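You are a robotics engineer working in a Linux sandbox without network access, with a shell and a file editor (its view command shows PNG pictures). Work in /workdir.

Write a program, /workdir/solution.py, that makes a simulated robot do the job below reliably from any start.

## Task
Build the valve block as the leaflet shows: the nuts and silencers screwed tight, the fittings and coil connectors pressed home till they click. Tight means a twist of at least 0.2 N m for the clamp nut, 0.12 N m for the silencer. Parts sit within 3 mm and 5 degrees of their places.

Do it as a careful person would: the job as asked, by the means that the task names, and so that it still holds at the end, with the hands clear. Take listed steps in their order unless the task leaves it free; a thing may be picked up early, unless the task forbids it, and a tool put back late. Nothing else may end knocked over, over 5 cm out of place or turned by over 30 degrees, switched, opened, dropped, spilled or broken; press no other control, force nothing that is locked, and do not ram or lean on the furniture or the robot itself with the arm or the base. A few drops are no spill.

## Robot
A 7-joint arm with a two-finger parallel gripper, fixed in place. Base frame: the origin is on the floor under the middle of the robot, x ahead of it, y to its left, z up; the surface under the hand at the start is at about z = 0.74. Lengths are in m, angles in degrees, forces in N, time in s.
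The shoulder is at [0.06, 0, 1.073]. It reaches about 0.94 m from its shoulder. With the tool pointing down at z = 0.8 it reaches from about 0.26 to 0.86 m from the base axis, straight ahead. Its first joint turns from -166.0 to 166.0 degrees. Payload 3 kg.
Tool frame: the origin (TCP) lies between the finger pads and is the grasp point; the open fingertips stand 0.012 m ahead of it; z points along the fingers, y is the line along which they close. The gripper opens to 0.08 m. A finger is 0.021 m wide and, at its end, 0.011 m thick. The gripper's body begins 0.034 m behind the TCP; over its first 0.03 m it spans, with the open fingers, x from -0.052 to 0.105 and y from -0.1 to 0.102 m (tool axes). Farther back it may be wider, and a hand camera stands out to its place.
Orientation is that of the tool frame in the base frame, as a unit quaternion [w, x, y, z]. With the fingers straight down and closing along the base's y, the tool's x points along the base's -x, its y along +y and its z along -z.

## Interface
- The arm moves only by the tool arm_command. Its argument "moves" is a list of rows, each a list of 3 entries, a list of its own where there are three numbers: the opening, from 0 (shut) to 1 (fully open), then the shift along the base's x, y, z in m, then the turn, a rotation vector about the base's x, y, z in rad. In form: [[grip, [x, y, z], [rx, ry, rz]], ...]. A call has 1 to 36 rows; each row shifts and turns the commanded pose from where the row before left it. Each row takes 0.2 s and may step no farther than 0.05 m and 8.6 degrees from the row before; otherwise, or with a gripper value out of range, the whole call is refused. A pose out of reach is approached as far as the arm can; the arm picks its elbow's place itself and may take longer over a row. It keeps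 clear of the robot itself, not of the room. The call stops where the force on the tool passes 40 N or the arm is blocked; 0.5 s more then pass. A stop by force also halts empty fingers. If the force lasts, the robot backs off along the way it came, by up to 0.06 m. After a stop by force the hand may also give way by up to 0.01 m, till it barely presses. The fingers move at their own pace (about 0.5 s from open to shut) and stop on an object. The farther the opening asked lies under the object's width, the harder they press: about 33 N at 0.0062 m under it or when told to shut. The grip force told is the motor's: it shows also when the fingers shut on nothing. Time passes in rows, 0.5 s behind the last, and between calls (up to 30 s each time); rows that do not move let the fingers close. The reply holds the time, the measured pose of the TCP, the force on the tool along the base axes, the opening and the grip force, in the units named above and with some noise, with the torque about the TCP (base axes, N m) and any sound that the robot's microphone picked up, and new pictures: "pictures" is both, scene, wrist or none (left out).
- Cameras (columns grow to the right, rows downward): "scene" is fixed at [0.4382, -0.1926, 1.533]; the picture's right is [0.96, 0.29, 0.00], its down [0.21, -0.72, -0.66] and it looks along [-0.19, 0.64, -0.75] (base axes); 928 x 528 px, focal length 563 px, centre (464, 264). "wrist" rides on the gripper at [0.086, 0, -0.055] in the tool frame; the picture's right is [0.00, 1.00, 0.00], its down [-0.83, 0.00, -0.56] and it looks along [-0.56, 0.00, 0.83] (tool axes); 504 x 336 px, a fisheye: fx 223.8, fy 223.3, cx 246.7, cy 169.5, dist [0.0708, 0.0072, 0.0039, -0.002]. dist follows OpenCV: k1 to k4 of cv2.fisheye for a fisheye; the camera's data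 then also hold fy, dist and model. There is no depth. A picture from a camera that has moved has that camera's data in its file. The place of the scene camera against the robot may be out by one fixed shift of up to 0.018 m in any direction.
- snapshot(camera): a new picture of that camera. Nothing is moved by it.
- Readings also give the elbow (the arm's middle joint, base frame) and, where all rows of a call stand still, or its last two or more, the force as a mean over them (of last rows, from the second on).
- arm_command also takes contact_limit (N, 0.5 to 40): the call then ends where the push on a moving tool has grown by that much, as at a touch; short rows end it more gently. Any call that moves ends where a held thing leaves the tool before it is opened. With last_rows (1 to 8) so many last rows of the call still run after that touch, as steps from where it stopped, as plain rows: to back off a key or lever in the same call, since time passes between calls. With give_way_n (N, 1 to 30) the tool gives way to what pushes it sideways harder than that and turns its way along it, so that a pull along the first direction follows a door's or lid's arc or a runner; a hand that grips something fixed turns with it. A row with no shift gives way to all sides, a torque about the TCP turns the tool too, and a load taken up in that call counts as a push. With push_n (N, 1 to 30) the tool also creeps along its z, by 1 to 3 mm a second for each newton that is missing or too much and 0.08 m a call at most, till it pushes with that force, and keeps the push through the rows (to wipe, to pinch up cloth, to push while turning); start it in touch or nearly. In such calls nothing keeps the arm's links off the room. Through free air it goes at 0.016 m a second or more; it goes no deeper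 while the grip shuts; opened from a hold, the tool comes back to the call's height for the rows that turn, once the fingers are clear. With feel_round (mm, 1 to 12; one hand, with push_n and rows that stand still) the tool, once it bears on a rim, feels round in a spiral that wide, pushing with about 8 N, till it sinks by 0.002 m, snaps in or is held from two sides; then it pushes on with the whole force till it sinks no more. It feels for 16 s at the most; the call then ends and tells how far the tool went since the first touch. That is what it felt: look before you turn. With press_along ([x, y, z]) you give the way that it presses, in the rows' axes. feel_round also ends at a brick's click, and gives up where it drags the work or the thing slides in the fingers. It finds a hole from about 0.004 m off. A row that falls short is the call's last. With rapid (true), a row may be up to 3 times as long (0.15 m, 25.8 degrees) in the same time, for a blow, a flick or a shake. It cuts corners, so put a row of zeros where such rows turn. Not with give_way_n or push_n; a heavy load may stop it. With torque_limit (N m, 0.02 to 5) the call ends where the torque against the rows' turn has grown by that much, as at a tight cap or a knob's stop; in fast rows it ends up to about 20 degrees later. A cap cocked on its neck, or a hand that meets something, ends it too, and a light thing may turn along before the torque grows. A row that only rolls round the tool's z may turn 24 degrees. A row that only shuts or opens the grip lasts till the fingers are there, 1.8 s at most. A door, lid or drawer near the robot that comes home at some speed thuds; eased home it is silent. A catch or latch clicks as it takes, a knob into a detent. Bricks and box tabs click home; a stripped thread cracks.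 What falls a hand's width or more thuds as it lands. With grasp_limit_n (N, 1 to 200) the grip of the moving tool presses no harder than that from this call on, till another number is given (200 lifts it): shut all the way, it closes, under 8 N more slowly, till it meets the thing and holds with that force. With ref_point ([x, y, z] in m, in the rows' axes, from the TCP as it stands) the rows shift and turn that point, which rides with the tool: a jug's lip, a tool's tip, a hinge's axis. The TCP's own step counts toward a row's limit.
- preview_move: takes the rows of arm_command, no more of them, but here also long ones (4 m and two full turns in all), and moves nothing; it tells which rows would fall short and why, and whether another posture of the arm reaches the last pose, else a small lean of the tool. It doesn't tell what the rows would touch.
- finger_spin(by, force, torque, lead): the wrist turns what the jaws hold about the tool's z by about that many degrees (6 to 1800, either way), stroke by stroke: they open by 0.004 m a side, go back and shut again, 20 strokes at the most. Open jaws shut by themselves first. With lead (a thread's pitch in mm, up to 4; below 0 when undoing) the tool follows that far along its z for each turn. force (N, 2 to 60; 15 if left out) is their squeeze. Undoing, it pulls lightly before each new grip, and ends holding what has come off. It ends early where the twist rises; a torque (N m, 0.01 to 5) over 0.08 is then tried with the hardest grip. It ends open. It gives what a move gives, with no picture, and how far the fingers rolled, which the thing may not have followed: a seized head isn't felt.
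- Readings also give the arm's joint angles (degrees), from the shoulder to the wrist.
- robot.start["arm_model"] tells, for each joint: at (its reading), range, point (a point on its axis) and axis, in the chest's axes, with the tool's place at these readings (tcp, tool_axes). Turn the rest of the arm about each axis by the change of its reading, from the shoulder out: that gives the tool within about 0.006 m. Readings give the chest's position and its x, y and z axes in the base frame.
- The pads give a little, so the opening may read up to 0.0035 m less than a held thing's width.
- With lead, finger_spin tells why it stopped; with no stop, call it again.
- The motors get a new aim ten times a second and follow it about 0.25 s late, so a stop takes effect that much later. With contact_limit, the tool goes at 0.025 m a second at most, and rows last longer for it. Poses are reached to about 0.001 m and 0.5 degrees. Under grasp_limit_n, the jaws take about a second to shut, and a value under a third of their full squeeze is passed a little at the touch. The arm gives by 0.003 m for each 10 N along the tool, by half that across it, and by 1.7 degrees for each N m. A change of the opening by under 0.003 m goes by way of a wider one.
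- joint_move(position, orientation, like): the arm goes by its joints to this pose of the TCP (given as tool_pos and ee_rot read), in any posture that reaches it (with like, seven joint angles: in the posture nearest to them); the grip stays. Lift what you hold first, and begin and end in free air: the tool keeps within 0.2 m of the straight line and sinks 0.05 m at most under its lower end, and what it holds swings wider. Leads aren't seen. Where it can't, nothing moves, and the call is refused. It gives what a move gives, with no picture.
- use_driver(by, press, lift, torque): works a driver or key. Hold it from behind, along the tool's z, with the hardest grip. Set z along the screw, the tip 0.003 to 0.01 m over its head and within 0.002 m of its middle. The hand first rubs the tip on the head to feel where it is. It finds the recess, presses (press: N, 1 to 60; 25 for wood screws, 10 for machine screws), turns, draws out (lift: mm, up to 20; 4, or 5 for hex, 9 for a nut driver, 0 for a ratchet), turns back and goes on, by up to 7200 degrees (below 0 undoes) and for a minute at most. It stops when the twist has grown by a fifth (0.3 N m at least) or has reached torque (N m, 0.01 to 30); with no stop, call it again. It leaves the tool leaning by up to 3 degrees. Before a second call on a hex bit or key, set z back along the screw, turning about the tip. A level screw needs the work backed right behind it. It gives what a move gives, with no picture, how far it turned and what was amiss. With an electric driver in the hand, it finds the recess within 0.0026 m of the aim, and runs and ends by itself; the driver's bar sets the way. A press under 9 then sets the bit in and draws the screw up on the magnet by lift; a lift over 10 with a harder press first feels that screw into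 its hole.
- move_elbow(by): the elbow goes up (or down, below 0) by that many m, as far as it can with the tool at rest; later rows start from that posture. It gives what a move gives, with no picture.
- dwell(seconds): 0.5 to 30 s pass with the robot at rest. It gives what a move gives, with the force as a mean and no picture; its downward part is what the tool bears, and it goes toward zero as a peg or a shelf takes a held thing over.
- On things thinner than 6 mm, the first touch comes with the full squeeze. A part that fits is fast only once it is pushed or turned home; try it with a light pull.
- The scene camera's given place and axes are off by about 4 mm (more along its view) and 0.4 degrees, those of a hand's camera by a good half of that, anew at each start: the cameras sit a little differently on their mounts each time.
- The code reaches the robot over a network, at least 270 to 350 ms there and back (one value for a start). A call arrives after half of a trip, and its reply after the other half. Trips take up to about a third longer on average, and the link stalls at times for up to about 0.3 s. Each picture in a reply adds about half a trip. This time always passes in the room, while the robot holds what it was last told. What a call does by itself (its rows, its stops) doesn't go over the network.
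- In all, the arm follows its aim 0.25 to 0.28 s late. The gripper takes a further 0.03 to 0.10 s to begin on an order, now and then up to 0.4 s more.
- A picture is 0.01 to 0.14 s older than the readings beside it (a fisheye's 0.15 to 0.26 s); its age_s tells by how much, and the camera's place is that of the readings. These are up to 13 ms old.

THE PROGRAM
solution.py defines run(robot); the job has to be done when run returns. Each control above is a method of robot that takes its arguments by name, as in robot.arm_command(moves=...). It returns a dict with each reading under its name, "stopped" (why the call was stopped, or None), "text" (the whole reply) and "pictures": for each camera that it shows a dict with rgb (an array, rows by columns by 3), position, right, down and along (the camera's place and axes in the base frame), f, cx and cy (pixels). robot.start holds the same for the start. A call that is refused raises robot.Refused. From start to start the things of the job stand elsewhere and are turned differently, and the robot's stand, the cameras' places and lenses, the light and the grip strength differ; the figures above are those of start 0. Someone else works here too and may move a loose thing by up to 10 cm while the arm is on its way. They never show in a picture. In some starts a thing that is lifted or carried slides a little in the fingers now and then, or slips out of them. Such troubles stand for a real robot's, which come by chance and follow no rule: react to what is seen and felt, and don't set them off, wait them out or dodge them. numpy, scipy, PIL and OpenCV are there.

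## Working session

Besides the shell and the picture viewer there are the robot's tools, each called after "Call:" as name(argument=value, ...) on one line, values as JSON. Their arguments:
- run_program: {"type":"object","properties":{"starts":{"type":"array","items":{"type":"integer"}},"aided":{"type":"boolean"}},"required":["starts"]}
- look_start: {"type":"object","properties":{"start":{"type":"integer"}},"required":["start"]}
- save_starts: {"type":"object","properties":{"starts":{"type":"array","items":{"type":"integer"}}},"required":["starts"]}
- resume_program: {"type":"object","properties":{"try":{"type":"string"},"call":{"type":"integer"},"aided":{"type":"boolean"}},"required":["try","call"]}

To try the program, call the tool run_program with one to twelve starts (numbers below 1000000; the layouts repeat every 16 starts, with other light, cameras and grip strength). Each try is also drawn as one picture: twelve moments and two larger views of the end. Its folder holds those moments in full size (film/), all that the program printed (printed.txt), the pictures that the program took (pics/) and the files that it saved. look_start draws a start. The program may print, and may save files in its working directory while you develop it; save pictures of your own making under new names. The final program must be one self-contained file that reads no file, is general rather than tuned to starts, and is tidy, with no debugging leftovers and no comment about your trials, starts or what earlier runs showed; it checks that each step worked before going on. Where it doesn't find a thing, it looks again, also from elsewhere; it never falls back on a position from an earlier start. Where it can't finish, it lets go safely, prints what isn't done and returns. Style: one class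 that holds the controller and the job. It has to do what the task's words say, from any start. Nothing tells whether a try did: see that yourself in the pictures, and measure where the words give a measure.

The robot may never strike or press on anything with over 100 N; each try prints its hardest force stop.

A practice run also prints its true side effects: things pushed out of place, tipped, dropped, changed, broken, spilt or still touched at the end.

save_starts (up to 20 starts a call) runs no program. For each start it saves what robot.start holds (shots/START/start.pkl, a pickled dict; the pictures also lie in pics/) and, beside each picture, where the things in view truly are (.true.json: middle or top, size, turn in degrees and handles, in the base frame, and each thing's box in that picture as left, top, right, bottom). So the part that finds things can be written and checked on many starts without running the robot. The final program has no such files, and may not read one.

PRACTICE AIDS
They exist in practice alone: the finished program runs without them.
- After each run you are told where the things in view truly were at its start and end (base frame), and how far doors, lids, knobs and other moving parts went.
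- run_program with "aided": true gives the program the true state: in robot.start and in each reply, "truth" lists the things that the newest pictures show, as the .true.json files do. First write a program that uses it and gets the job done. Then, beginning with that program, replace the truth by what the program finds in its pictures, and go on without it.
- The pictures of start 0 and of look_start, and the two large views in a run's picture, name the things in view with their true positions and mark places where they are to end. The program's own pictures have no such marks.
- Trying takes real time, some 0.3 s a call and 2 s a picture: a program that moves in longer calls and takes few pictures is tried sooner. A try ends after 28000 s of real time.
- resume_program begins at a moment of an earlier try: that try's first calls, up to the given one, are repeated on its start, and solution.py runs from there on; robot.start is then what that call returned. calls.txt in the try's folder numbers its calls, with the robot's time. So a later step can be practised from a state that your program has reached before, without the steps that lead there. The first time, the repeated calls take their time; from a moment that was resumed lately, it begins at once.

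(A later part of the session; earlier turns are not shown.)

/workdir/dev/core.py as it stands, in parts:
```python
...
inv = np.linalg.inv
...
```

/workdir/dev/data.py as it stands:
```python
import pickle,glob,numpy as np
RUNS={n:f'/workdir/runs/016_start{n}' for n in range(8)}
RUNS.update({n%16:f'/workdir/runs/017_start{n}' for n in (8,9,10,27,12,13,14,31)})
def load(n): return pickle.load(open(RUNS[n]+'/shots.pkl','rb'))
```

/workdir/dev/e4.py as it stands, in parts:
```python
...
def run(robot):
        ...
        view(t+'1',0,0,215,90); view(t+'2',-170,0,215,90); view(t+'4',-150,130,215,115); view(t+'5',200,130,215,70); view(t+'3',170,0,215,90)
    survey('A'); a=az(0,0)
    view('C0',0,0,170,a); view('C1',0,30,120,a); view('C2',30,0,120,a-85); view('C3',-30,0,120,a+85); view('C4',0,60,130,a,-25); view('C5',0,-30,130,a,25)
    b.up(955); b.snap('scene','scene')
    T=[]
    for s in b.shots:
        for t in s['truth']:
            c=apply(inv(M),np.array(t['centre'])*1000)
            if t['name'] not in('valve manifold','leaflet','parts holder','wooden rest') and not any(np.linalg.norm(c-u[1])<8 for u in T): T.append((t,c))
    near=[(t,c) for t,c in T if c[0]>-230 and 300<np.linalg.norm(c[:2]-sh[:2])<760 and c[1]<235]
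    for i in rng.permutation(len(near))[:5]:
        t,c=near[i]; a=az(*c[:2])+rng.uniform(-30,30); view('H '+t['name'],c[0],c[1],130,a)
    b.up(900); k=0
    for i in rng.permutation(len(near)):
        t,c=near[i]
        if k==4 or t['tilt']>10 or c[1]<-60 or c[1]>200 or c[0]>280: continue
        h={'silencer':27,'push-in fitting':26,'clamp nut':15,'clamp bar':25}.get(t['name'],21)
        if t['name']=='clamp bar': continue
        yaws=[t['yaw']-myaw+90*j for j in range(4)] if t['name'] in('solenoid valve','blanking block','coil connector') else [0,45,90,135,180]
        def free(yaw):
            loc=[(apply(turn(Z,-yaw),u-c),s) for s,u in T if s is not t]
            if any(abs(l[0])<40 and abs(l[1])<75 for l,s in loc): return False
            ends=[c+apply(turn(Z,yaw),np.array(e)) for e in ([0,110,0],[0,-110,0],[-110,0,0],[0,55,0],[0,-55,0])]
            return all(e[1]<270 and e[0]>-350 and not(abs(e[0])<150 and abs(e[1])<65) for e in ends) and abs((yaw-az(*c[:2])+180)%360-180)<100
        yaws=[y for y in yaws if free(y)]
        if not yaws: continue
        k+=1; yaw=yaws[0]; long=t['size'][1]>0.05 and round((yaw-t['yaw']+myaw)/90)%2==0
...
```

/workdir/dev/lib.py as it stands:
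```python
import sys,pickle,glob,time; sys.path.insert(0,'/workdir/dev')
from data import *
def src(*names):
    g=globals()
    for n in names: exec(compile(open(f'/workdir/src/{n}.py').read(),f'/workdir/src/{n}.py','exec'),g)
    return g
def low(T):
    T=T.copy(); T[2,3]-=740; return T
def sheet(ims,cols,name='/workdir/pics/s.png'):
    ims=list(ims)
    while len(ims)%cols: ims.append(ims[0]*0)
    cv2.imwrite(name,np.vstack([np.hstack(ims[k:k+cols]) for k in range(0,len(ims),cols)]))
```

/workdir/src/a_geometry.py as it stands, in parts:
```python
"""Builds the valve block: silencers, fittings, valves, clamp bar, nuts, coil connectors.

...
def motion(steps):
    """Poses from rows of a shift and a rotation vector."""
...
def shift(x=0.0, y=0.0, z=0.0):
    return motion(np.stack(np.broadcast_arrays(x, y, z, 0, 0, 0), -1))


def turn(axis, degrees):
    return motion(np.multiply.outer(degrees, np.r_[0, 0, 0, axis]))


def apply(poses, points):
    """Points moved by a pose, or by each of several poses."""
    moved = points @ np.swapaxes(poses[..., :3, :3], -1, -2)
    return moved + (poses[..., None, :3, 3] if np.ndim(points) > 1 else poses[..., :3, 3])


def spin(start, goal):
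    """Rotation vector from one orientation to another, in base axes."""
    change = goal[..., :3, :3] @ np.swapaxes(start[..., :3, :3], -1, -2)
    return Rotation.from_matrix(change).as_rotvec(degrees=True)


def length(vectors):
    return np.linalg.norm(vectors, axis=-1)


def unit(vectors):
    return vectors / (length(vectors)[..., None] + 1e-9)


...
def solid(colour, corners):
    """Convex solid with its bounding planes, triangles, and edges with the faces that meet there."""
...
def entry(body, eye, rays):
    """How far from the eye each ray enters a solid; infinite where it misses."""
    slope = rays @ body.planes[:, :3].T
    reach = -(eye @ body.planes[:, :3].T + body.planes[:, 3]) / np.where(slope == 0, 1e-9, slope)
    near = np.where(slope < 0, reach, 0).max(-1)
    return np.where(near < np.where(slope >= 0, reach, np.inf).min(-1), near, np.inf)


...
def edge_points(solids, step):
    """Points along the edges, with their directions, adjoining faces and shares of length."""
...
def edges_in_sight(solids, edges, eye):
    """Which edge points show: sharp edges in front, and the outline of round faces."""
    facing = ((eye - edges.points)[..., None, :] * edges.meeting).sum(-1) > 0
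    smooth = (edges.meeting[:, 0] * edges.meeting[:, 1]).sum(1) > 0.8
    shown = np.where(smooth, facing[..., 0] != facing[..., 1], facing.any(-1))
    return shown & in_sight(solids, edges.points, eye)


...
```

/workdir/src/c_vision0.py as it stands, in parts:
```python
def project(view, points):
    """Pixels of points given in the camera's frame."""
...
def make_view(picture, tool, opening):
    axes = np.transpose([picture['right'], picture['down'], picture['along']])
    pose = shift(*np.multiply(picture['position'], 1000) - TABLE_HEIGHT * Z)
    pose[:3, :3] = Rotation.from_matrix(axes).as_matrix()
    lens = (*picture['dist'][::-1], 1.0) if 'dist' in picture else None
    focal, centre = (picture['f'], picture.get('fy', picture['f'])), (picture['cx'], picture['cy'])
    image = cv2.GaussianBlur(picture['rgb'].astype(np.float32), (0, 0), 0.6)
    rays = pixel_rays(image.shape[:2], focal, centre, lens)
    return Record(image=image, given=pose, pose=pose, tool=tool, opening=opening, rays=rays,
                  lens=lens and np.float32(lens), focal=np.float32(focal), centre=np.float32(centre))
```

View /workdir/pics/s.png

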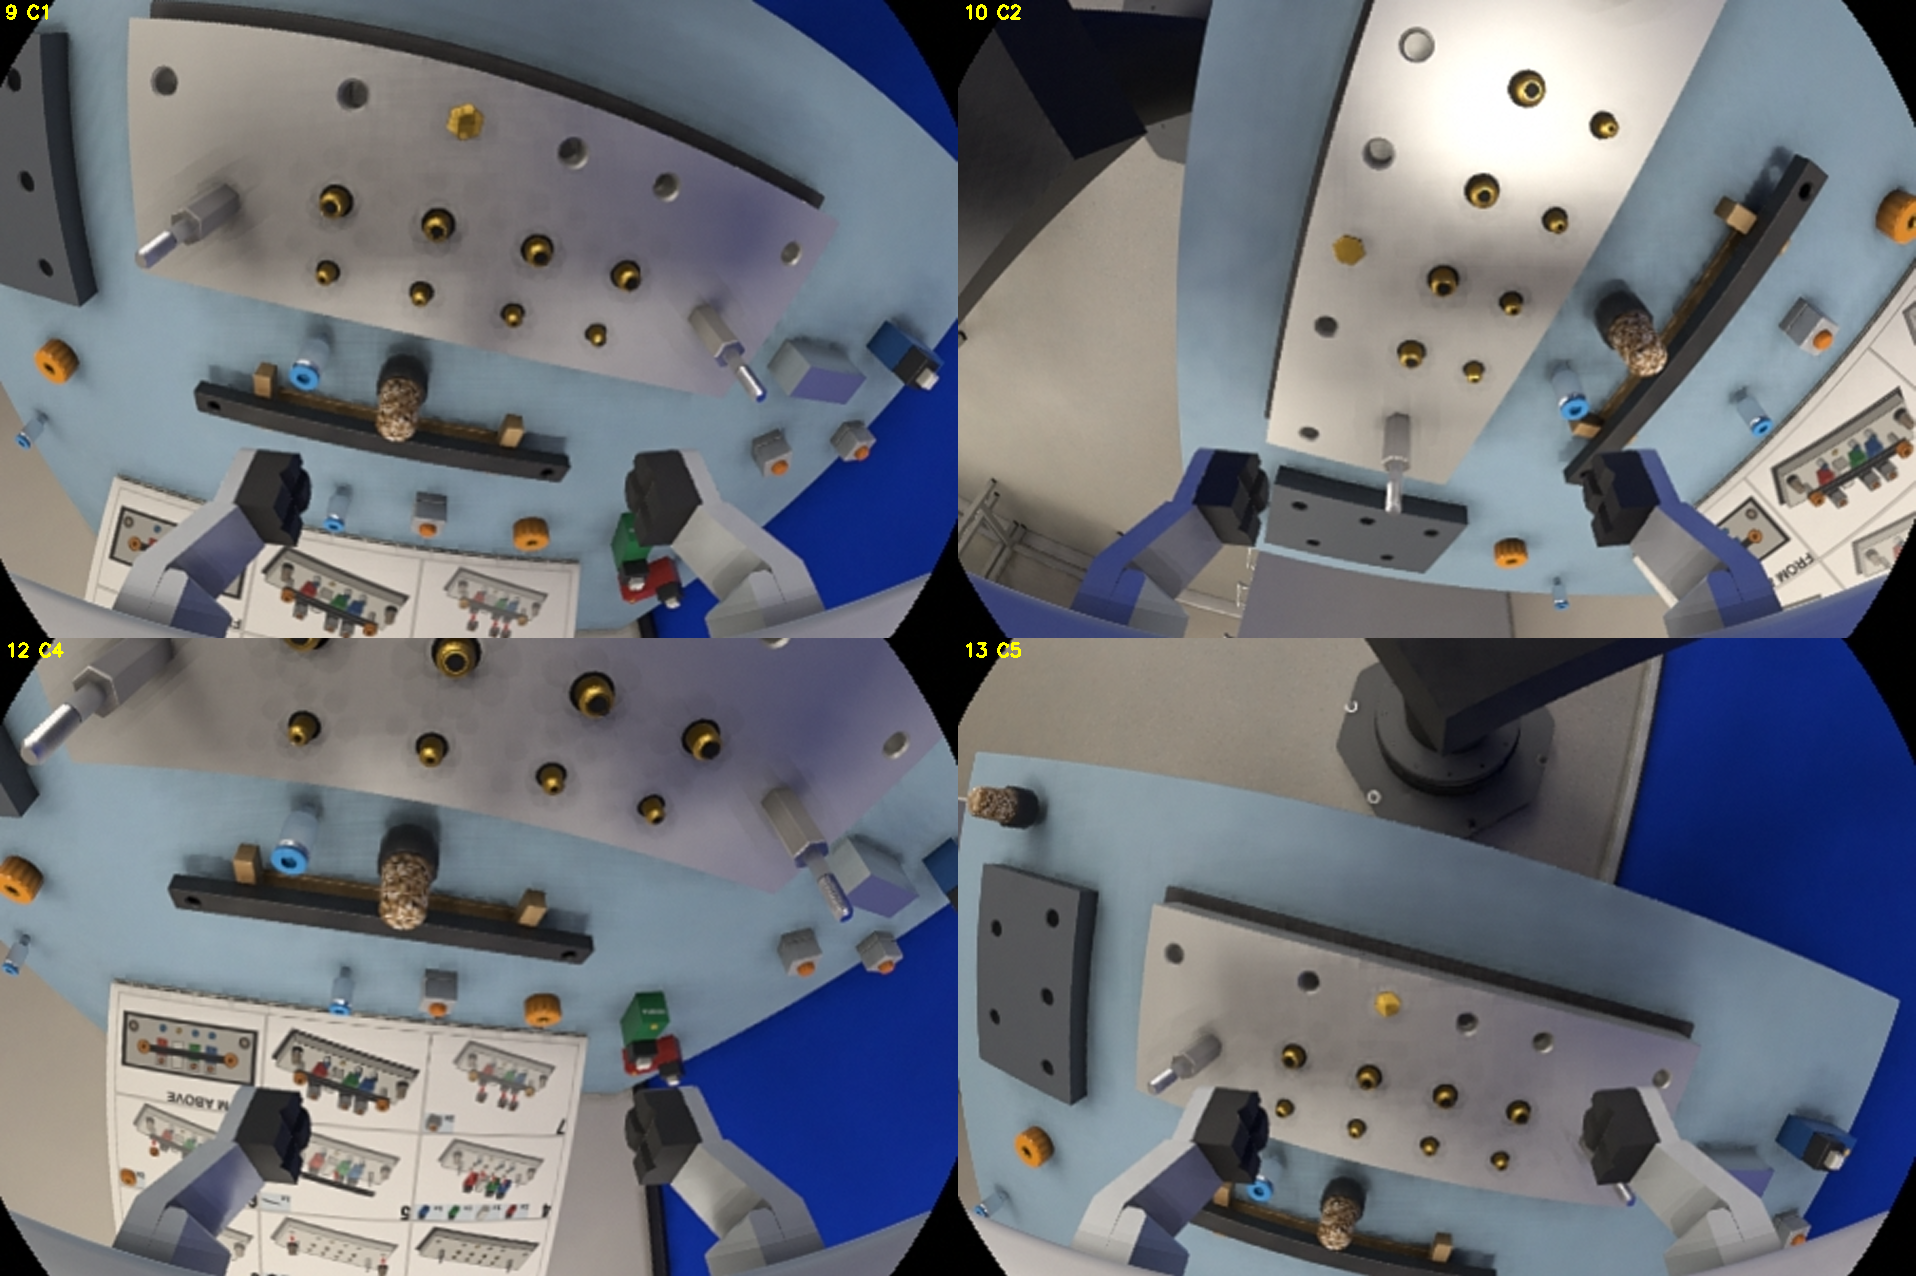

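```bash
cd /workdir; cat > src/b_models.py <<'E'


COLOURS = dict.fromkeys('table red green blue orange cyan black slate grey metal brass bronze wood white other'.split())

BLOCK_TOP = 31.2
STATIONS = {'blue valve': -54, 'green valve': -18, 'blanking block': 18, 'red valve': 54}
SILENCER_PORTS = (-121.3, -29.4), (121.3, -29.4)
FITTING_PORTS = (-54, -34), (-18, -34), (54, -34)
STUDS = (-96, 10), (96, 10)


def manifold_solids():
    top = BLOCK_TOP
    solids = [box('black', 296, 114, 0, 7.5), box('metal', 276, 100, 7.5, top),
              rod('brass', 6.6, top, top + 0.7, 18, -34, sides=6)]
    solids += [rod('metal', 5.0, top, top + 0.05, *port) for port in SILENCER_PORTS]
    solids += [rod('metal', 5.2, top, top + 0.05, *port) for port in FITTING_PORTS]
    for x in STATIONS.values():
        solids += [rod('black', 6.1, top, top + 0.05, x, 2), rod('brass', 4.5, top, top + 7, x, 2, top=3),
                   rod('black', 4.75, top, top + 0.05, x, 30), rod('brass', 3.2, top, top + 6, x, 30, top=2)]
    for stud in STUDS:
        solids += [rod('metal', 6.5, top, 57.6, *stud, sides=6), rod('metal', 3, 57.6, 80, *stud)]
    return solids


@lru_cache
def hand_solids(opening):
    """The gripper with its camera and wrist, in the tool's frame."""
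    def taper(*levels):
        return solid('other', [(x * half, y, z) for half, inner, outer, z in levels
                               for x in (-1, 1) for y in (inner, outer)])
    solids = [taper((21, -102, 102, -34), (31, -104, 104, -60), (31, -104, 104, -108)),
              box('other', 36, 30, -108, -53, x=90), box('other', 60, 30, -108, -75, x=50),
              box('other', 24, 42, -108, -50, x=-41), rod('other', 48, -220, -108, sides=8)]
    for side in (-1, 1):
        def level(half, inner, outer, z):
            return half, side * (opening / 2 + inner), side * (opening / 2 + outer), z
        solids += [taper(level(10.5, 0, 11, 12), level(10.5, 0, 15.5, -7)),
                   taper(level(10.5, 5, 15.5, -7), level(13, 12, 30, -24), level(16, 8, 31, -34))]
    return solids
E
cat > dev/t1.py <<'E'
from lib import *
globals().update(src('a_geometry','b_models','c_vision0'))
S=load(0); s=S[9]; v=make_view(s,low(s['tool']),80)
v.pose=v.given@motion([0.75,-2.06,5.48,0.13,-0.1,0])
ims=[]
for s in (S[9],S[21]):
    v=make_view(s,low(s['tool']),80); v.pose=v.given@motion([0.75,-2.06,5.48,0.13,-0.1,0])
    im=cv2.resize(s['rgb'][:,:,::-1],None,fx=2,fy=2,interpolation=cv2.INTER_CUBIC)
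    H=hand_solids(s['width']*1000); e=edge_points(H,1.0); T=inv(v.pose)@v.tool
    ok=edges_in_sight(H,e,inv(T)[:3,3])
    for q in project(v,apply(T,e.points[ok])): cv2.circle(im,(int(q[0]*2+.5),int(q[1]*2+.5)),1,(0,255,0),-1)
    ims.append(im[300:])
sheet(ims,1)
E
cd dev; python3 t1.py
```

```text
(no output)
```

View /workdir/pics/s.png

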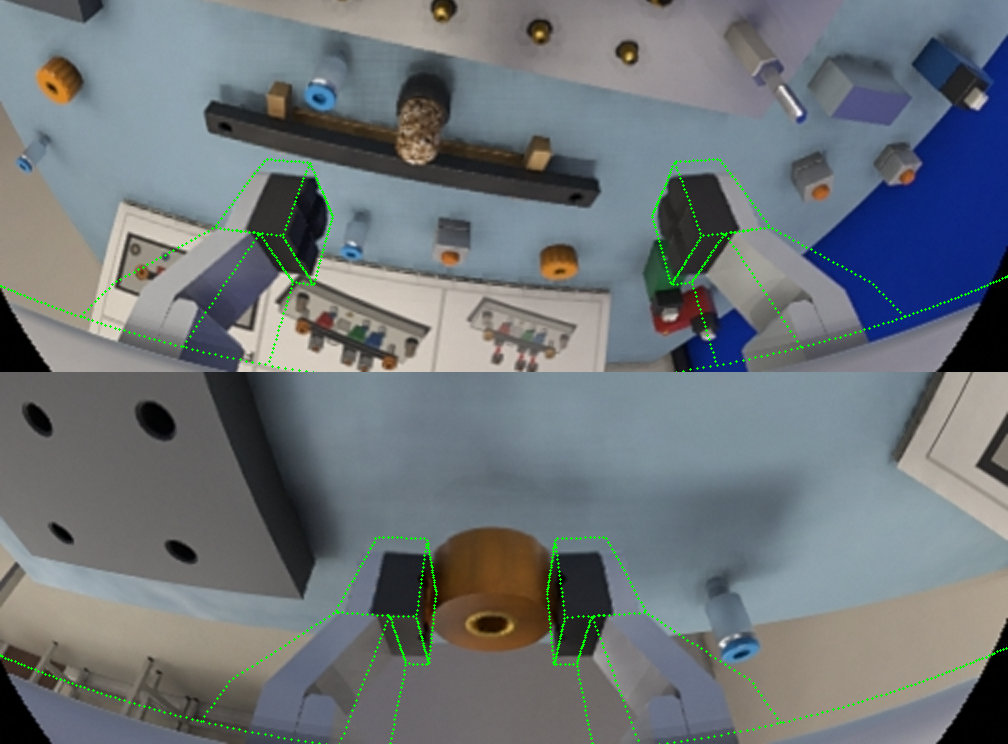

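```bash
cd /workdir; cat > src/d_vision1.py <<'E'


def nearest_pixels(view, points):
    """Flat pixel index of points in the camera's frame; outside the picture, that of its rim."""
    height, width = view.image.shape[:2]
    pixels = (project(view, points) + 0.5).astype(np.int32)
    return pixels[..., 1].clip(0, height - 1) * width + pixels[..., 0].clip(0, width - 1)


def paint(view, solids, pose):
    """Adds solids to what the view is expected to show."""
    local = inv(view.pose) @ pose
    eye, axes = inv(local)[:3, 3].astype(np.float32), local[:3, :3].astype(np.float32)
    for body in solids:
        along = np.linspace(body.edges[:, 0], body.edges[:, 1], 7).reshape(-1, 3)
        points = apply(local, along)
        if points[:, 2].max() > 0:
            pixels = project(view, points)
            first, last = (pixels.min(0) - 3).clip(0).astype(int), (pixels.max(0) + 4).clip(0).astype(int)
            window = slice(first[1], last[1]), slice(first[0], last[0])
            depth = entry(body, eye, view.rays[window] @ axes)
            nearer = depth < view.depth[window]
            view.depth[window][nearer] = depth[nearer]
            view.expected[window][nearer] = list(COLOURS).index(body.colour)


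def find_edges(view, pixels, normals, span):
    """Offset along each normal to the clearest edge nearby, and how clear that is."""
    offsets = np.arange(-span - 1, span + 1.01, 0.25)
    path = (pixels[:, None] + offsets[:, None] * normals[:, None]).astype(np.float32)
    profile = cv2.remap(view.image, path, None, cv2.INTER_CUBIC)
    slope, offsets = length(profile[:, 4:] - profile[:, :-4]), offsets[3:-3]
    before, here, after = slope[:, :-2], slope[:, 1:-1], slope[:, 2:]
    peaks = np.sqrt(here) * (here >= before) * (here > after) * np.exp(-0.5 * (offsets / span) ** 2)
    best = np.arange(len(pixels)), peaks.argmax(1)
    fine = 0.125 * (before - after)[best] / np.minimum((before + after - 2 * here)[best], -1e-6)
    return offsets[best[1]] + fine.clip(-0.25, 0.25), (here[best] / 12).clip(0, 1) * (peaks[best] > 1)


def align(shape, pose, views, spread, axes=np.eye(4), spans=(3, 2, 1.5, 1.5), mount=(1e-3,) * 6):
    """Fits a shape's edges to those in the views.

    The spread tells how far the pose may shift and turn along the given axes, the mount the same
    for the camera on the hand. Returns the pose, the camera's correction and the share that fits.
    """
    pivot = axes.copy()
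    pivot[:3, 3] = apply(pose, shape.middle)
    stiffness = np.diag((0.7 / np.maximum(np.r_[spread, mount], 1e-3)) ** 2)
    state, share = np.zeros(12), 0.0
    for span in spans:
        states = state + np.r_[np.zeros((1, 12)), 0.02 * np.eye(12)]
        poses = pivot @ motion(states[:, :6]) @ inv(pivot) @ pose
        slopes, misses, weights = [np.zeros((0, 12))], [[]], [[]]
        for view in views:
            local = inv(view.pose @ motion(states[:, 6:])) @ poses
            points = apply(local[0], shape.edges.points)
            shown = length(points) < view.depth.ravel()[nearest_pixels(view, points)] + 2
            shown &= edges_in_sight(shape.solids, shape.edges, inv(local[0])[:3, 3])
            if shown.any():
                pixels = project(view, apply(local, shape.edges.points[shown]))
                ahead = project(view, apply(local[0], (shape.edges.points + shape.edges.ways)[shown]))
                normals = unit(ahead - pixels[0])[:, ::-1] * [-1, 1]
                offsets, clearness = find_edges(view, pixels[0], normals, span)
                slopes.append(((pixels[1:] - pixels[0]) * normals).sum(-1).T / 0.02)
                misses.append(offsets)
                weights.append([clearness * shape.edges.size[shown], shape.edges.size[shown]])
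        if len(slopes) == 1:
            break
        slopes, misses = np.concatenate(slopes), np.concatenate(misses)
        weights, sizes = np.concatenate(weights[1:], 1)
        step = np.zeros(12)
        for _ in range(8):
            trust = weights / (1 + ((misses - slopes @ step) / (0.25 * span)) ** 2) / 2
            step = np.linalg.solve(slopes.T @ (slopes * trust[:, None]) + stiffness,
                                   slopes.T @ (trust * misses) - stiffness @ state)
        state = state + step
        share = weights[abs(misses - slopes @ step) < 0.6].sum() / sizes.sum()
    return pivot @ motion(state[:6]) @ inv(pivot) @ pose, motion(state[6:]), share
E
cat > dev/t2.py <<'E'
from lib import *
globals().update(src('a_geometry','b_models','c_vision0','d_vision1'))
def mkshape(solids,step=2.5):
    c=np.concatenate([b.corners for b in solids]); return Record(solids=solids,edges=edge_points(solids,step),middle=(c.min(0)+c.max(0))/2)
def prep(s,mount=np.eye(4)):
    v=make_view(s,low(s['tool']),s['width']*1000); v.pose=v.given@mount
    v.depth=np.full(v.image.shape[:2],1e4,np.float32); v.expected=np.zeros(v.depth.shape,np.uint8)
    if v.lens is not None: paint(v,hand_solids(round(v.opening)),v.tool)
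    rim=cv2.dilate((s['rgb'].max(2)<3).astype(np.uint8)*(v.rays[...,2]<0.6),np.ones((9,9))); rim[:3]=rim[-3:]=rim[:,:3]=rim[:,-3:]=1; v.depth[rim>0]=0
    return v
if __name__=='__main__':
  MAN=mkshape(manifold_solids(),4); out={}
  for n in range(16):
    S=load(n); C=[s for s in S if s['tag'][0]=='C']; M=low(C[0]['M']); t=time.time()
    V=[prep(s) for s in C]
    P,mount,sh=align(MAN,M,V,[5,5,0.5,0,0,2],spans=(12,9,6,4,3,2,1.5,1.5),mount=(4,4,4,.5,.5,.5))
    V=[prep(s,mount) for s in C]
    P2,m2,sh2=align(MAN,P,V,[5,5,5,0,0,2],spans=(1.5,1.5),mount=(4,4,4,.5,.5,.5))
    d=inv(M)@P; print(n,d[:3,3].round(2),spin(M,P).round(2),mount[:3,3].round(2),spin(np.eye(4),mount).round(2),round(sh,2),'| free z',P2[2,3].round(2),round(sh2,2),round(time.time()-t,1))
    out[n]=(P,mount)
  pickle.dump(out,open('calib.pkl','wb'))
E
cd dev; export OMP_NUM_THREADS=1; python3 t2.py
```

```text
(no output)
```

```bash
cd /workdir/dev; sed -i 's/^    return g$/    return {k:v for k,v in g.items() if not k.startswith("__")}/' lib.py; export OMP_NUM_THREADS=1; python3 t2.py
```

```text
0 [-0. -0.  0.] [0. 0. 0.] [0. 0. 0.] [0. 0. 0.] 0.0 | free z 0.0 0.0 1.0
1 [-0. -0.  0.] [0. 0. 0.] [0. 0. 0.] [0. 0. 0.] 0.0 | free z 0.0 0.0 1.0
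2 [-0. -0.  0.] [0. 0. 0.] [0. 0. 0.] [0. 0. 0.] 0.0 | free z 0.0 0.0 0.9
3 [0. 0. 0.] [0. 0. 0.] [0. 0. 0.] [0. 0. 0.] 0.0 | free z 0.0 0.0 0.9
4 [-0. -0.  0.] [0. 0. 0.] [0. 0. 0.] [0. 0. 0.] 0.0 | free z 0.0 0.0 0.9
5 [0. 0. 0.] [0. 0. 0.] [0. 0. 0.] [0. 0. 0.] 0.0 | free z 0.0 0.0 1.1
6 [0. 0. 0.] [0. 0. 0.] [0. 0. 0.] [0. 0. 0.] 0.0 | free z 0.0 0.0 0.9
7 [0. 0. 0.] [0. 0. 0.] [0. 0. 0.] [0. 0. 0.] 0.0 | free z 0.0 0.0 0.8
8 [0. 0. 0.] [0. 0. 0.] [0. 0. 0.] [0. 0. 0.] 0.0 | free z 0.0 0.0 1.2
9 [0. 0. 0.] [0. 0. 0.] [0. 0. 0.] [0. 0. 0.] 0.0 | free z 0.0 0.0 1.1
10 [0. 0. 0.] [0. 0. 0.] [0. 0. 0.] [0. 0. 0.] 0.0 | free z 0.0 0.0 1.1
11 [-0.  0.  0.] [0. 0. 0.] [0. 0. 0.] [0. 0. 0.] 0.0 | free z 0.0 0.0 1.1
12 [0. 0. 0.] [0. 0. 0.] [0. 0. 0.] [0. 0. 0.] 0.0 | free z 0.0 0.0 0.7
13 [0. 0. 0.] [0. 0. 0.] [0. 0. 0.] [0. 0. 0.] 0.0 | free z 0.0 0.0 0.9
14 [0. 0. 0.] [0. 0. 0.] [0. 0. 0.] [0. 0. 0.] 0.0 | free z 0.0 0.0 0.9
15 [-0.  0.  0.] [0. 0. 0.] [0. 0. 0.] [0. 0. 0.] 0.0 | free z 0.0 0.0 1.0
```

```bash
cd /workdir; python3 - <<'E'
s=open('src/a_geometry.py').read()
s=s.replace("""    return np.where(near < np.where(slope >= 0, reach, np.inf).min(-1), near, np.inf)""","""    far = np.where(slope >= 0, reach, np.inf).min(-1)
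    return np.where((0 < near) & (near < far), near, np.inf)""")
open('src/a_geometry.py','w').write(s)
E
cd dev; sed -i 's/hand_solids(round(v.opening)),v.tool/[b for i,b in enumerate(hand_solids(round(v.opening))) if i not in (1,2,3,4)],v.tool/' t2.py; export OMP_NUM_THREADS=1; python3 t2.py
```

```text
0 [-0.03 -0.23 -0.01] [ 0.   -0.   -0.03] [ 1.06 -1.86  5.59] [ 0.26 -0.18 -0.02] 0.76 | free z -0.02 0.76 2.4
1 [-0.02  0.03  0.41] [ 0.   -0.    0.08] [ 0.33 -0.48  1.2 ] [0.28 0.13 0.12] 0.68 | free z 0.42 0.67 2.0
2 [-0.64  0.35 -0.02] [ 0.   -0.    0.01] [ 2.12 -0.51 -0.64] [-0.18 -0.06 -0.22] 0.75 | free z -0.02 0.75 1.5
3 [-0.07  0.46  0.27] [ 0.    0.   -0.02] [ 0.58 -0.88 -2.  ] [-0.21  0.19 -0.08] 0.76 | free z 0.28 0.76 1.5
4 [-0.24  0.17  0.12] [ 0.   -0.    0.05] [-0.79 -0.69  0.98] [-0.4  -0.02  0.13] 0.7 | free z 0.13 0.7 1.8
5 [-0.08 -0.18  0.69] [ 0.   -0.    0.03] [0.57 1.03 0.82] [-0.23  0.15 -0.08] 0.79 | free z 0.71 0.79 1.7
6 [0.08 0.19 0.37] [-0.   -0.    0.04] [-0.58  1.19 -4.26] [ 0.1  -0.07 -0.19] 0.71 | free z 0.38 0.71 1.5
7 [0.14 0.31 1.04] [ 0.   -0.   -0.12] [-0.41  1.12 -0.86] [0.01 0.14 0.05] 0.72 | free z 1.12 0.72 1.3
8 [-0.77 -0.22 -0.1 ] [ 0.   -0.   -0.06] [0.24 1.43 2.66] [-0.07  0.29 -0.25] 0.78 | free z -0.1 0.78 1.5
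9 [-0.24  0.03  0.26] [-0.   -0.   -0.11] [ 3.58  3.12 -0.4 ] [-0.01  0.03  0.22] 0.69 | free z 0.28 0.69 1.8
10 [-0.01 -0.53  0.08] [ 0.   -0.    0.06] [0.45 0.19 0.17] [-0.01  0.25  0.04] 0.74 | free z 0.09 0.74 2.1
11 [-0.22  0.06  0.32] [ 0.   -0.   -0.01] [1.43 0.05 3.45] [ 0.03 -0.22  0.15] 0.68 | free z 0.32 0.67 1.6
12 [0.49 0.25 0.13] [ 0. -0.  0.] [-1.85 -0.47  3.97] [0.09 0.03 0.08] 0.79 | free z 0.13 0.78 1.2
13 [ 0.46 -0.22  0.17] [-0.   -0.    0.07] [ 2.84  1.12 -1.91] [-0.13  0.02 -0.08] 0.74 | free z 0.18 0.75 1.5
14 [ 0.29 -0.06  0.37] [-0. -0. -0.] [ 0.2  -0.39 -2.83] [-0.27  0.01 -0.27] 0.7 | free z 0.36 0.7 1.5
15 [-0.9  -0.31  0.31] [0.   0.   0.02] [-2.25  0.13 -3.3 ] [-0.09  0.05  0.12] 0.69 | free z 0.32 0.69 1.5
```

```bash
cd /workdir; cat >> src/b_models.py <<'E'


def valve_solids(colour):
    return [box(colour, 22, 56, 0, 26), box('black', 21, 21, 26, 40, y=17.4),
            box('white', 10, 10, 40, 47, y=17.4), rod('brass', 2.6, 26, 26.1, y=-22, sides=12)]


SOLIDS = {
    'manifold': manifold_solids(),
    'holder': [box('slate', 92, 136, 0, 17)],
    'rest': [box('wood', 10, 44, 0, 12, x=-70), box('wood', 10, 44, 0, 12, x=70), box('wood', 130, 11, 0, 4)],
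    'clamp bar': [box('black', 216, 16, 0, 10), rod('black', 3.6, -0.1, 10.1, x=-96), rod('black', 3.6, -0.1, 10.1, x=96)],
    'blue valve': valve_solids('blue'), 'green valve': valve_solids('green'), 'red valve': valve_solids('red'),
    'blanking block': [box('metal', 22, 56, 0, 26)],
    'nut': [rod('orange', 13.7, 0, 16), rod('brass', 5.4, 16, 16.1), rod('black', 3.4, -0.1, 16.2)],
    'silencer': [rod('brass', 3.5, 0, 7), rod('black', 12.1, 7, 24), rod('bronze', 9.8, 24, 47, top=8.3)],
    'fitting': [rod('metal', 3.3, 0, 10), rod('metal', 6.9, 10, 29), rod('cyan', 7, 29, 32)],
    'connector': [box('grey', 22, 22, 0, 21.5), rod('orange', 5.6, 21.5, 27)],
}
E
cat > dev/t3.py <<'E'
from t2 import *
CAL=pickle.load(open('calib.pkl','rb'))
NAME={'blanking block':'blanking block','clamp bar':'clamp bar','clamp nut':'nut','silencer':'silencer','push-in fitting':'fitting','coil connector':'connector','parts holder':'holder','wooden rest':'rest','solenoid valve':'valve'}
SH={k:mkshape(v,2) for k,v in SOLIDS.items()}
def truths(shots):
    T=[]
    for s in shots:
        for t in s['truth'] or []:
            if t['name'] in NAME and not any(u['name']==t['name'] and length(np.subtract(u['centre'],t['centre']))<0.008 for u in T): T.append(t)
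    return T
if __name__=='__main__':
  W={}
  for n in range(16):
    S=load(n); M,mount=CAL[n]; A=[s for s in S if s['tag'][0] in 'AC' and not (n==1 and s['tag']=='A1')]; V=[prep(s,mount) for s in A]
    things=[('manifold',M)]
    for v in V: paint(v,SOLIDS['manifold'],M)
    for t in truths(S[:14]):
        nm=NAME[t['name']]; c=np.array(t['centre'])*1000-[0,0,740]
        if t['tilt']>15: things.append(('skip',shift(*c))); continue
        if nm=='valve':
            v=min(V,key=lambda v:length(v.pose[:3,3]-c)); P=shift(c[0],c[1],0)@turn(Z,t['yaw'])
            px=v.image.reshape(-1,3)[nearest_pixels(v,apply(inv(v.pose)@P,np.array([0,-10,20.])))]; nm=['red','green','blue'][np.argmax(px)]+' valve'
        P=shift(*c)@turn(Z,t['yaw'])@shift(*-SH[nm].middle)
        if nm!='clamp bar': P[2,3]=0
        P2,_,sh=align(SH[nm],P,V,[2,2,2,3,5,3] if nm=='clamp bar' else [2,2,0,0,0,3],spans=(2,1.5,1.5))
        things.append((nm,P2)); print(n,nm,(P2-P)[:3,3].round(1),spin(P,P2).round(1),round(sh,2)) if n in(0,5) or sh<0.3 else 0
    W[n]=things
  pickle.dump(W,open('worlds.pkl','wb'))
E
cd dev; export OMP_NUM_THREADS=1; time python3 t3.py
```

```text
0 blue valve [-0.9 -0.4 -0. ] [ 0.  -0.   0.1] 0.76
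0 green valve [-0.3 -0.7 -0. ] [-0.   0.  -0.1] 0.73
0 blanking block [-0.3 -0.1  0. ] [-0.  -0.   0.3] 0.74
0 red valve [-0.4 -1.  -0. ] [-0.  -0.  -1.2] 0.72
0 clamp bar [-0.3  0.2 -0.7] [ 0.3 -0.2 -0.1] 0.77
0 nut [-0.2 -1.1 -0. ] [ 0.   0.  -0.4] 0.73
0 nut [-0.8 -1.1 -0. ] [0.  0.  1.1] 0.7
0 silencer [-0.4 -0.3  0. ] [ 0.  -0.  -2.2] 0.58
0 silencer [ 0.4 -0.5  0. ] [-0.   0.  -1.7] 0.62
0 fitting [-0.2 -0.  -0. ] [-0.  -0.  -1.1] 0.66
0 fitting [-0.7 -0.5 -0. ] [-0.  -0.  -1.4] 0.7
0 fitting [-0.6 -0.3 -0. ] [-0.  -0.   0.1] 0.72
0 connector [-0.5 -0.8 -0. ] [0.  0.  1.1] 0.72
0 connector [-0.8 -0.6 -0. ] [ 0.  -0.   1.1] 0.72
0 connector [-0.5 -0.5 -0. ] [ 0.   0.  -0.8] 0.79
0 rest [-0.3 -0.  -0. ] [ 0.  0. -0.] 0.49
0 holder [-0.3 -0.1 -0. ] [ 0.  0. -0.] 0.92
5 red valve [-0.6  0.3  0. ] [ 0.  -0.  -0.8] 0.71
5 blue valve [-1.   0.9  0. ] [-0.   0.  -0.1] 0.68
5 blanking block [0.6 1.  0. ] [-0.  0.  0.] 0.85
5 red valve [-0.6  0.2  0. ] [0.  0.  0.3] 0.71
5 clamp bar [-0.1  0.4  0.2] [ 0.5 -0.8  0.2] 0.82
5 nut [0.1 0.3 0. ] [ 0.   0.  -0.7] 0.61
5 nut [ 0.9 -0.3 -0. ] [0.  0.  0.2] 0.76
5 silencer [ 1.2 -0.1  0. ] [-0.   0.   0.7] 0.67
5 fitting [ 0.7 -0.1  0. ] [-0.   0.  -0.3] 0.75
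5 fitting [1.1 0.5 0. ] [-0.  0. -1.] 0.75
5 fitting [-0.  -0.3  0. ] [ 0.  -0.   1.4] 0.71
5 connector [0.6 0.3 0. ] [ 0.   0.  -0.7] 0.72
5 connector [0.3 0.6 0. ] [ 0. -0. -1.] 0.73
5 connector [-0.3  0.4  0. ] [0.  0.  2.5] 0.71
5 rest [-0.1  0.2  0. ] [-0.   0.   0.3] 0.5
5 holder [0.2 0.  0. ] [ 0.   0.  -0.5] 0.87
real	0m22.204s
user	0m21.597s
sys	0m0.565s
```

```bash
cd /workdir/dev; cat > t4.py <<'E'
from t3 import *
import copy
W=pickle.load(open('worlds.pkl','rb'))
def obs(shape,P,v,span=1.5):
    L=inv(v.pose)@P; pts=apply(L,shape.edges.points)
    ok=(length(pts)<v.depth.ravel()[nearest_pixels(v,pts)]+2)&edges_in_sight(shape.solids,shape.edges,inv(L)[:3,3])
    if not ok.any(): return None
    px=project(v,pts[ok]); n=unit(project(v,apply(L,(shape.edges.points+shape.edges.ways)[ok]))-px)[:,::-1]*[-1,1]
    o,c=find_edges(v,px,n,span); return ok,px+o[:,None]*n,n,c*shape.edges.size[ok]
def irls(J,r,w,prior):
    d=np.zeros(J.shape[1])
    for _ in range(10):
        t=w/(1+((r+J@d)/0.35)**2); H=J.T@(J*t[:,None])+np.diag(prior); d=-np.linalg.solve(H,J.T@(t*r))
    return d,H,r+J@d
if __name__=='__main__':
  MAN=mkshape(manifold_solids(),4)
  for n in range(16):
    S=load(n); M,mount=CAL[n]; V=[prep(s,mount) for s in S if s['tag'][0] in 'AC' and not (n==1 and s['tag']=='A1')]
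    O=[obs(MAN,M,v) for v in V]
    def res(x):
        r=[]
        for v,o in zip(V,O):
            u=copy.copy(v); u.focal=v.focal*(1+x[10]/100); u.centre=v.centre+x[11:13]; u.lens=v.lens+np.array([0,0,0,x[13]/100,0])
            r.append(((project(u,apply(inv(v.pose@motion(x[4:10]))@M@motion([x[0],x[1],x[2],0,0,x[3]]),MAN.edges.points[o[0]]))-o[1])*o[2]).sum(1))
        return np.concatenate(r)
    r=res(np.zeros(14)); J=np.array([(res(e*.05)-r)/.05 for e in np.eye(14)]).T; w=np.concatenate([o[3] for o in O])
    d,H,r2=irls(J,r,w,np.full(14,.01)); d0,_,r1=irls(J[:,:10],r,w,np.full(10,.01))
    print(n,'z',(M[2,3]+d0[2]).round(2),(M[2,3]+d[2]).round(2),'intr',d[10:].round(2),(np.sqrt(np.diag(inv(H)))[10:]*.4).round(2),np.median(abs(r1[w>1])).round(3),np.median(abs(r2[w>1])).round(3))
E
export OMP_NUM_THREADS=1; time python3 t4.py
```

```text
0 z -0.1 -0.06 intr [ 0.   -0.96 -0.17 -0.18] [0.02 0.08 0.06 0.02] 0.263 0.255
1 z 0.38 0.42 intr [-0.   -2.29 -0.8  -0.13] [0.02 0.09 0.07 0.02] 0.342 0.325
2 z -0.05 -0.01 intr [-0.08 -0.96 -0.41 -0.03] [0.02 0.09 0.06 0.02] 0.279 0.276
3 z 0.07 0.13 intr [-0.12 -0.39 -0.81 -0.08] [0.02 0.09 0.06 0.02] 0.276 0.268
4 z 0.01 0.1 intr [-0.14 -1.42 -1.66 -0.11] [0.02 0.09 0.07 0.02] 0.314 0.293
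5 z 0.6 0.66 intr [-0.15 -0.53 -0.43 -0.05] [0.02 0.09 0.06 0.02] 0.259 0.257
6 z 0.21 0.28 intr [ 0.   -0.84 -1.19 -0.09] [0.02 0.09 0.07 0.02] 0.329 0.324
7 z 0.96 1.02 intr [-0.2  -0.21 -0.78 -0.18] [0.02 0.1  0.07 0.02] 0.312 0.311
8 z -0.08 -0.04 intr [-0.14 -0.91 -0.12 -0.08] [0.02 0.09 0.06 0.02] 0.265 0.259
9 z 0.25 0.3 intr [-0.06 -0.8   0.01 -0.05] [0.02 0.1  0.07 0.02] 0.298 0.294
10 z 0.09 0.19 intr [-0.2  -1.06 -0.67 -0.01] [0.02 0.09 0.06 0.02] 0.264 0.255
11 z 0.45 0.41 intr [ 0.22 -0.58  0.4  -0.34] [0.02 0.09 0.07 0.02] 0.369 0.365
12 z -0.15 -0.02 intr [ 0.01 -1.29 -0.73 -0.13] [0.02 0.1  0.06 0.02] 0.268 0.26
13 z 0.13 0.19 intr [-0.07 -1.47 -0.59 -0.08] [0.02 0.09 0.06 0.02] 0.27 0.265
14 z 0.51 0.52 intr [ 0.02 -0.3  -0.05 -0.18] [0.02 0.09 0.06 0.02] 0.305 0.303
15 z 0.07 0.06 intr [ 0.19 -0.49 -0.53 -0.2 ] [0.02 0.09 0.07 0.02] 0.333 0.327
real	0m8.757s
user	0m8.291s
sys	0m0.431s
```

```bash
cd /workdir; sed -i "s/(picture\['cx'\], picture\['cy'\])$/(picture['cx'] - 0.5, picture['cy'] - 0.5)/" src/c_vision0.py; cd dev; export OMP_NUM_THREADS=1; sed -i 's/\[5,5,0.5,0,0,2\]/[5,5,0.02,0,0,2]/' t2.py; python3 t2.py >/dev/null; python3 t3.py > /dev/null; cat > t5.py <<'E'
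from t4 import *
def man(p):
    top=p.top
    s=[box('black',p.bl,p.bw,0,p.bh),box('metal',p.L,p.W,p.bh,top),rod('brass',p.rp,top,top+p.hp,18,p.yf,sides=6)]
    s+=[rod('metal',p.rs,top,top+.05,x*p.xs,p.ys) for x in(-1,1)]+[rod('metal',p.rf,top,top+.05,x,p.yf) for x in(-54,-18,54)]
    for x in STATIONS.values(): s+=[rod('black',p.r1,top,top+.05,x,p.y1),rod('brass',p.a1,top,top+p.h1,x,p.y1,top=p.b1),rod('black',p.r2,top,top+.05,x,p.y2),rod('brass',p.a2,top,top+p.h2,x,p.y2,top=p.b2)]
    for x in(-1,1): s+=[rod('metal',p.rh,top,p.hh,x*p.xt,p.yt,sides=6),rod('metal',p.rt,p.hh,p.ht,x*p.xt,p.yt)]
    return s
D={'manifold':(man,dict(top=31.2,bl=296,bw=114,bh=7.5,L=276,W=100,rp=6.6,hp=.7,yf=-34,rs=5,xs=121.3,ys=-29.4,rf=5.2,r1=6.1,y1=2,a1=4.5,h1=7,b1=3,r2=4.75,y2=30,a2=3.2,h2=6,b2=2,rh=6.5,hh=57.6,xt=96,yt=10,rt=3,ht=80)),
'valve':(lambda p:[box('red',p.w,p.l,0,p.h),box('black',p.cw,p.cl,p.h,p.ch,y=p.cy),box('white',p.pw,p.pl,p.ch,p.ph,y=p.py),rod('brass',p.r,p.h,p.h+.1,y=p.ry,sides=12)],dict(w=22,l=56,h=26,cw=21,cl=21,ch=40,cy=17.4,pw=10,pl=10,ph=47,py=17.4,r=2.6,ry=-22)),
'blanking block':(lambda p:[box('metal',p.w,p.l,0,p.h)],dict(w=22,l=56,h=26)),
'nut':(lambda p:[rod('orange',p.r,0,p.h,top=p.t),rod('brass',p.b,p.h,p.h+.1),rod('black',p.k,-.1,p.h+.2)],dict(r=13.7,t=13.7,h=16,b=5.4,k=3.4)),
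'silencer':(lambda p:[rod('brass',3.5,0,p.h0),rod('black',p.r,p.h0,p.h1,top=p.rt),rod('bronze',p.b,p.h1,p.h2,top=p.t)],dict(h0=7,r=12.1,rt=12.1,h1=24,b=9.8,t=8.3,h2=47)),
'fitting':(lambda p:[rod('metal',p.s,0,p.h0),rod('metal',p.r,p.h0,p.h1),rod('cyan',p.c,p.h1,p.h2),rod('black',p.k,p.h2,p.h2+.1)],dict(s=3.3,h0=10,r=6.9,h1=29,c=7,h2=32,k=3)),
'connector':(lambda p:[box('grey',p.w,p.l,0,p.h),rod('orange',p.r,p.h,p.t)],dict(w=22,l=22,h=21.5,r=5.6,t=27)),
'clamp bar':(lambda p:[box('black',p.l,p.w,0,p.h),rod('black',p.r,-.1,p.h+.1,x=-p.x),rod('black',p.r,-.1,p.h+.1,x=p.x)],dict(l=216,w=16,h=10,r=3.6,x=96)),
'rest':(lambda p:[box('wood',p.w,p.l,0,p.h,x=-p.x),box('wood',p.w,p.l,0,p.h,x=p.x),box('wood',2*p.x-p.w,p.s,0,p.t)],dict(w=10,l=44,h=12,x=70,s=11,t=4)),
'holder':(lambda p:[box('slate',p.w,p.l,0,p.h)],dict(w=92,l=136,h=17))}
VV={}
for n in range(16):
    S=load(n); k=min([i for i,s in enumerate(S) if s['tag'].startswith('held')]+[len(S)-7]); VV[n]=[]
    for s in S[3:k]:
        if s['cam']=='wrist' and not (n==1 and s['tag']=='A1') and s['tag']!='A1':
            v=prep(s,CAL[n][1]); v.image=v.image.astype(np.uint8); v.expected=None; v.depth=v.depth.clip(0,2000).astype(np.float16); VV[n].append(v)
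for name,(mk,p0) in D.items():
    p=dict(p0); keys=list(p); inst=[[n,P] for n in range(16) for k,P in W[n] if name==k or (name=='valve' and 'valve' in k)]
    for it in range(3):
        sol=mk(Record(**p)); sh=mkshape(sol,4 if name=='manifold' else 2); C=np.concatenate([b.corners for b in sol])
        E=np.concatenate([b.edges for b in sol]); off=np.cumsum([0]+[len(b.corners) for b in sol])
        idx=np.concatenate([length(b.edges[:,:,None]-b.corners).argmin(-1)+o for b,o in zip(sol,off)])
        cnt=np.ceil(length(E[:,1]-E[:,0])/(4 if name=='manifold' else 2)).astype(int); I=np.repeat(idx,cnt,0); t=np.concatenate([(np.arange(c)+.5)/c for c in cnt])[:,None]
        PP=[]
        for k in [None]+keys:
            q=dict(p); 
            if k: q[k]+=.02
            c=np.concatenate([b.corners for b in mk(Record(**q))]); PP.append(c[I[:,0]]*(1-t)+c[I[:,1]]*t)
        free=[0,1,5] if name!='clamp bar' else range(6)
        PP=np.array(PP+[apply(motion(np.eye(6)[j]*.02),PP[0]) for j in free]); K=len(keys); Hs=np.eye(K)*1.0; g=np.zeros(K); rs=[]
        for item in inst:
            n,P=item; J=[];r=[];w=[]
            for v in VV[n]:
                if length(v.pose[:3,3]-P[:3,3])>(300 if name in('manifold','clamp bar','holder','rest') else 260): continue
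                u=copy.copy(v); u.image=v.image.astype(np.float32); o=obs(sh,P,u,1.5)
                if o is None: continue
                e=((project(v,apply(inv(v.pose)@P,PP[:,o[0]]))-o[1])*o[2]).sum(-1); r.append(e[0]); J.append((e[1:]-e[0]).T/.02); w.append(o[3])
            if len(r)<2: continue
            J,r,w=map(np.concatenate,(J,r,w)); d,_,r2=irls(J[:,K:],r,w,np.full(len(free),.1)); x=np.zeros(6); x[list(free)]=d; item[1]=P@motion(x)
            tw=w/(1+(r2/.5)**2); H=J.T@(J*tw[:,None])+np.eye(J.shape[1])*1e-3; Hs+=H[:K,:K]-H[:K,K:]@np.linalg.solve(H[K:,K:],H[K:,:K]); g+=J[:,:K].T@(tw*r2); rs.append(abs(r2[w>.7]))
        d=-np.linalg.solve(Hs,g)*1.4
        for k,e in zip(keys,d): p[k]+=e
    print(name,np.median(np.concatenate(rs)).round(3),' '.join(f'{k}={p[k]:.2f}' for k in keys),flush=True)
E
time python3 t5.py
```

```text
manifold 0.3 top=31.10 bl=295.79 bw=113.88 bh=7.23 L=276.14 W=100.14 rp=6.06 hp=0.64 yf=-34.04 rs=4.90 xs=121.34 ys=-29.34 rf=5.07 r1=6.05 y1=2.04 a1=4.61 h1=7.83 b1=2.77 r2=4.69 y2=30.04 a2=3.25 h2=6.18 b2=2.55 rh=6.39 hh=57.79 xt=95.89 yt=9.97 rt=2.91 ht=80.07
valve 0.278 w=21.86 l=55.93 h=26.23 cw=20.71 cl=20.93 ch=39.56 cy=17.32 pw=10.03 pl=9.96 ph=45.63 py=17.07 r=2.58 ry=-21.95
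blanking block 0.222 w=21.96 l=56.05 h=26.53
nut 0.398 r=13.25 t=13.52 h=15.30 b=4.64 k=3.48
silencer 0.328 h0=9.10 r=12.14 rt=12.26 h1=24.35 b=10.12 t=8.12 h2=46.41
fitting 0.307 s=3.61 h0=10.56 r=6.97 h1=29.17 c=6.93 h2=31.82 k=2.94
connector 0.331 w=21.40 l=21.35 h=21.37 r=5.69 t=25.93
clamp bar 0.25 l=215.55 w=15.87 h=8.92 r=3.54 x=95.95
rest 0.311 w=9.45 l=43.47 h=11.63 x=69.97 s=11.46 t=3.90
holder 0.236 w=91.99 l=136.00 h=16.87
real	0m31.729s
user	0m30.053s
sys	0m1.660s
```

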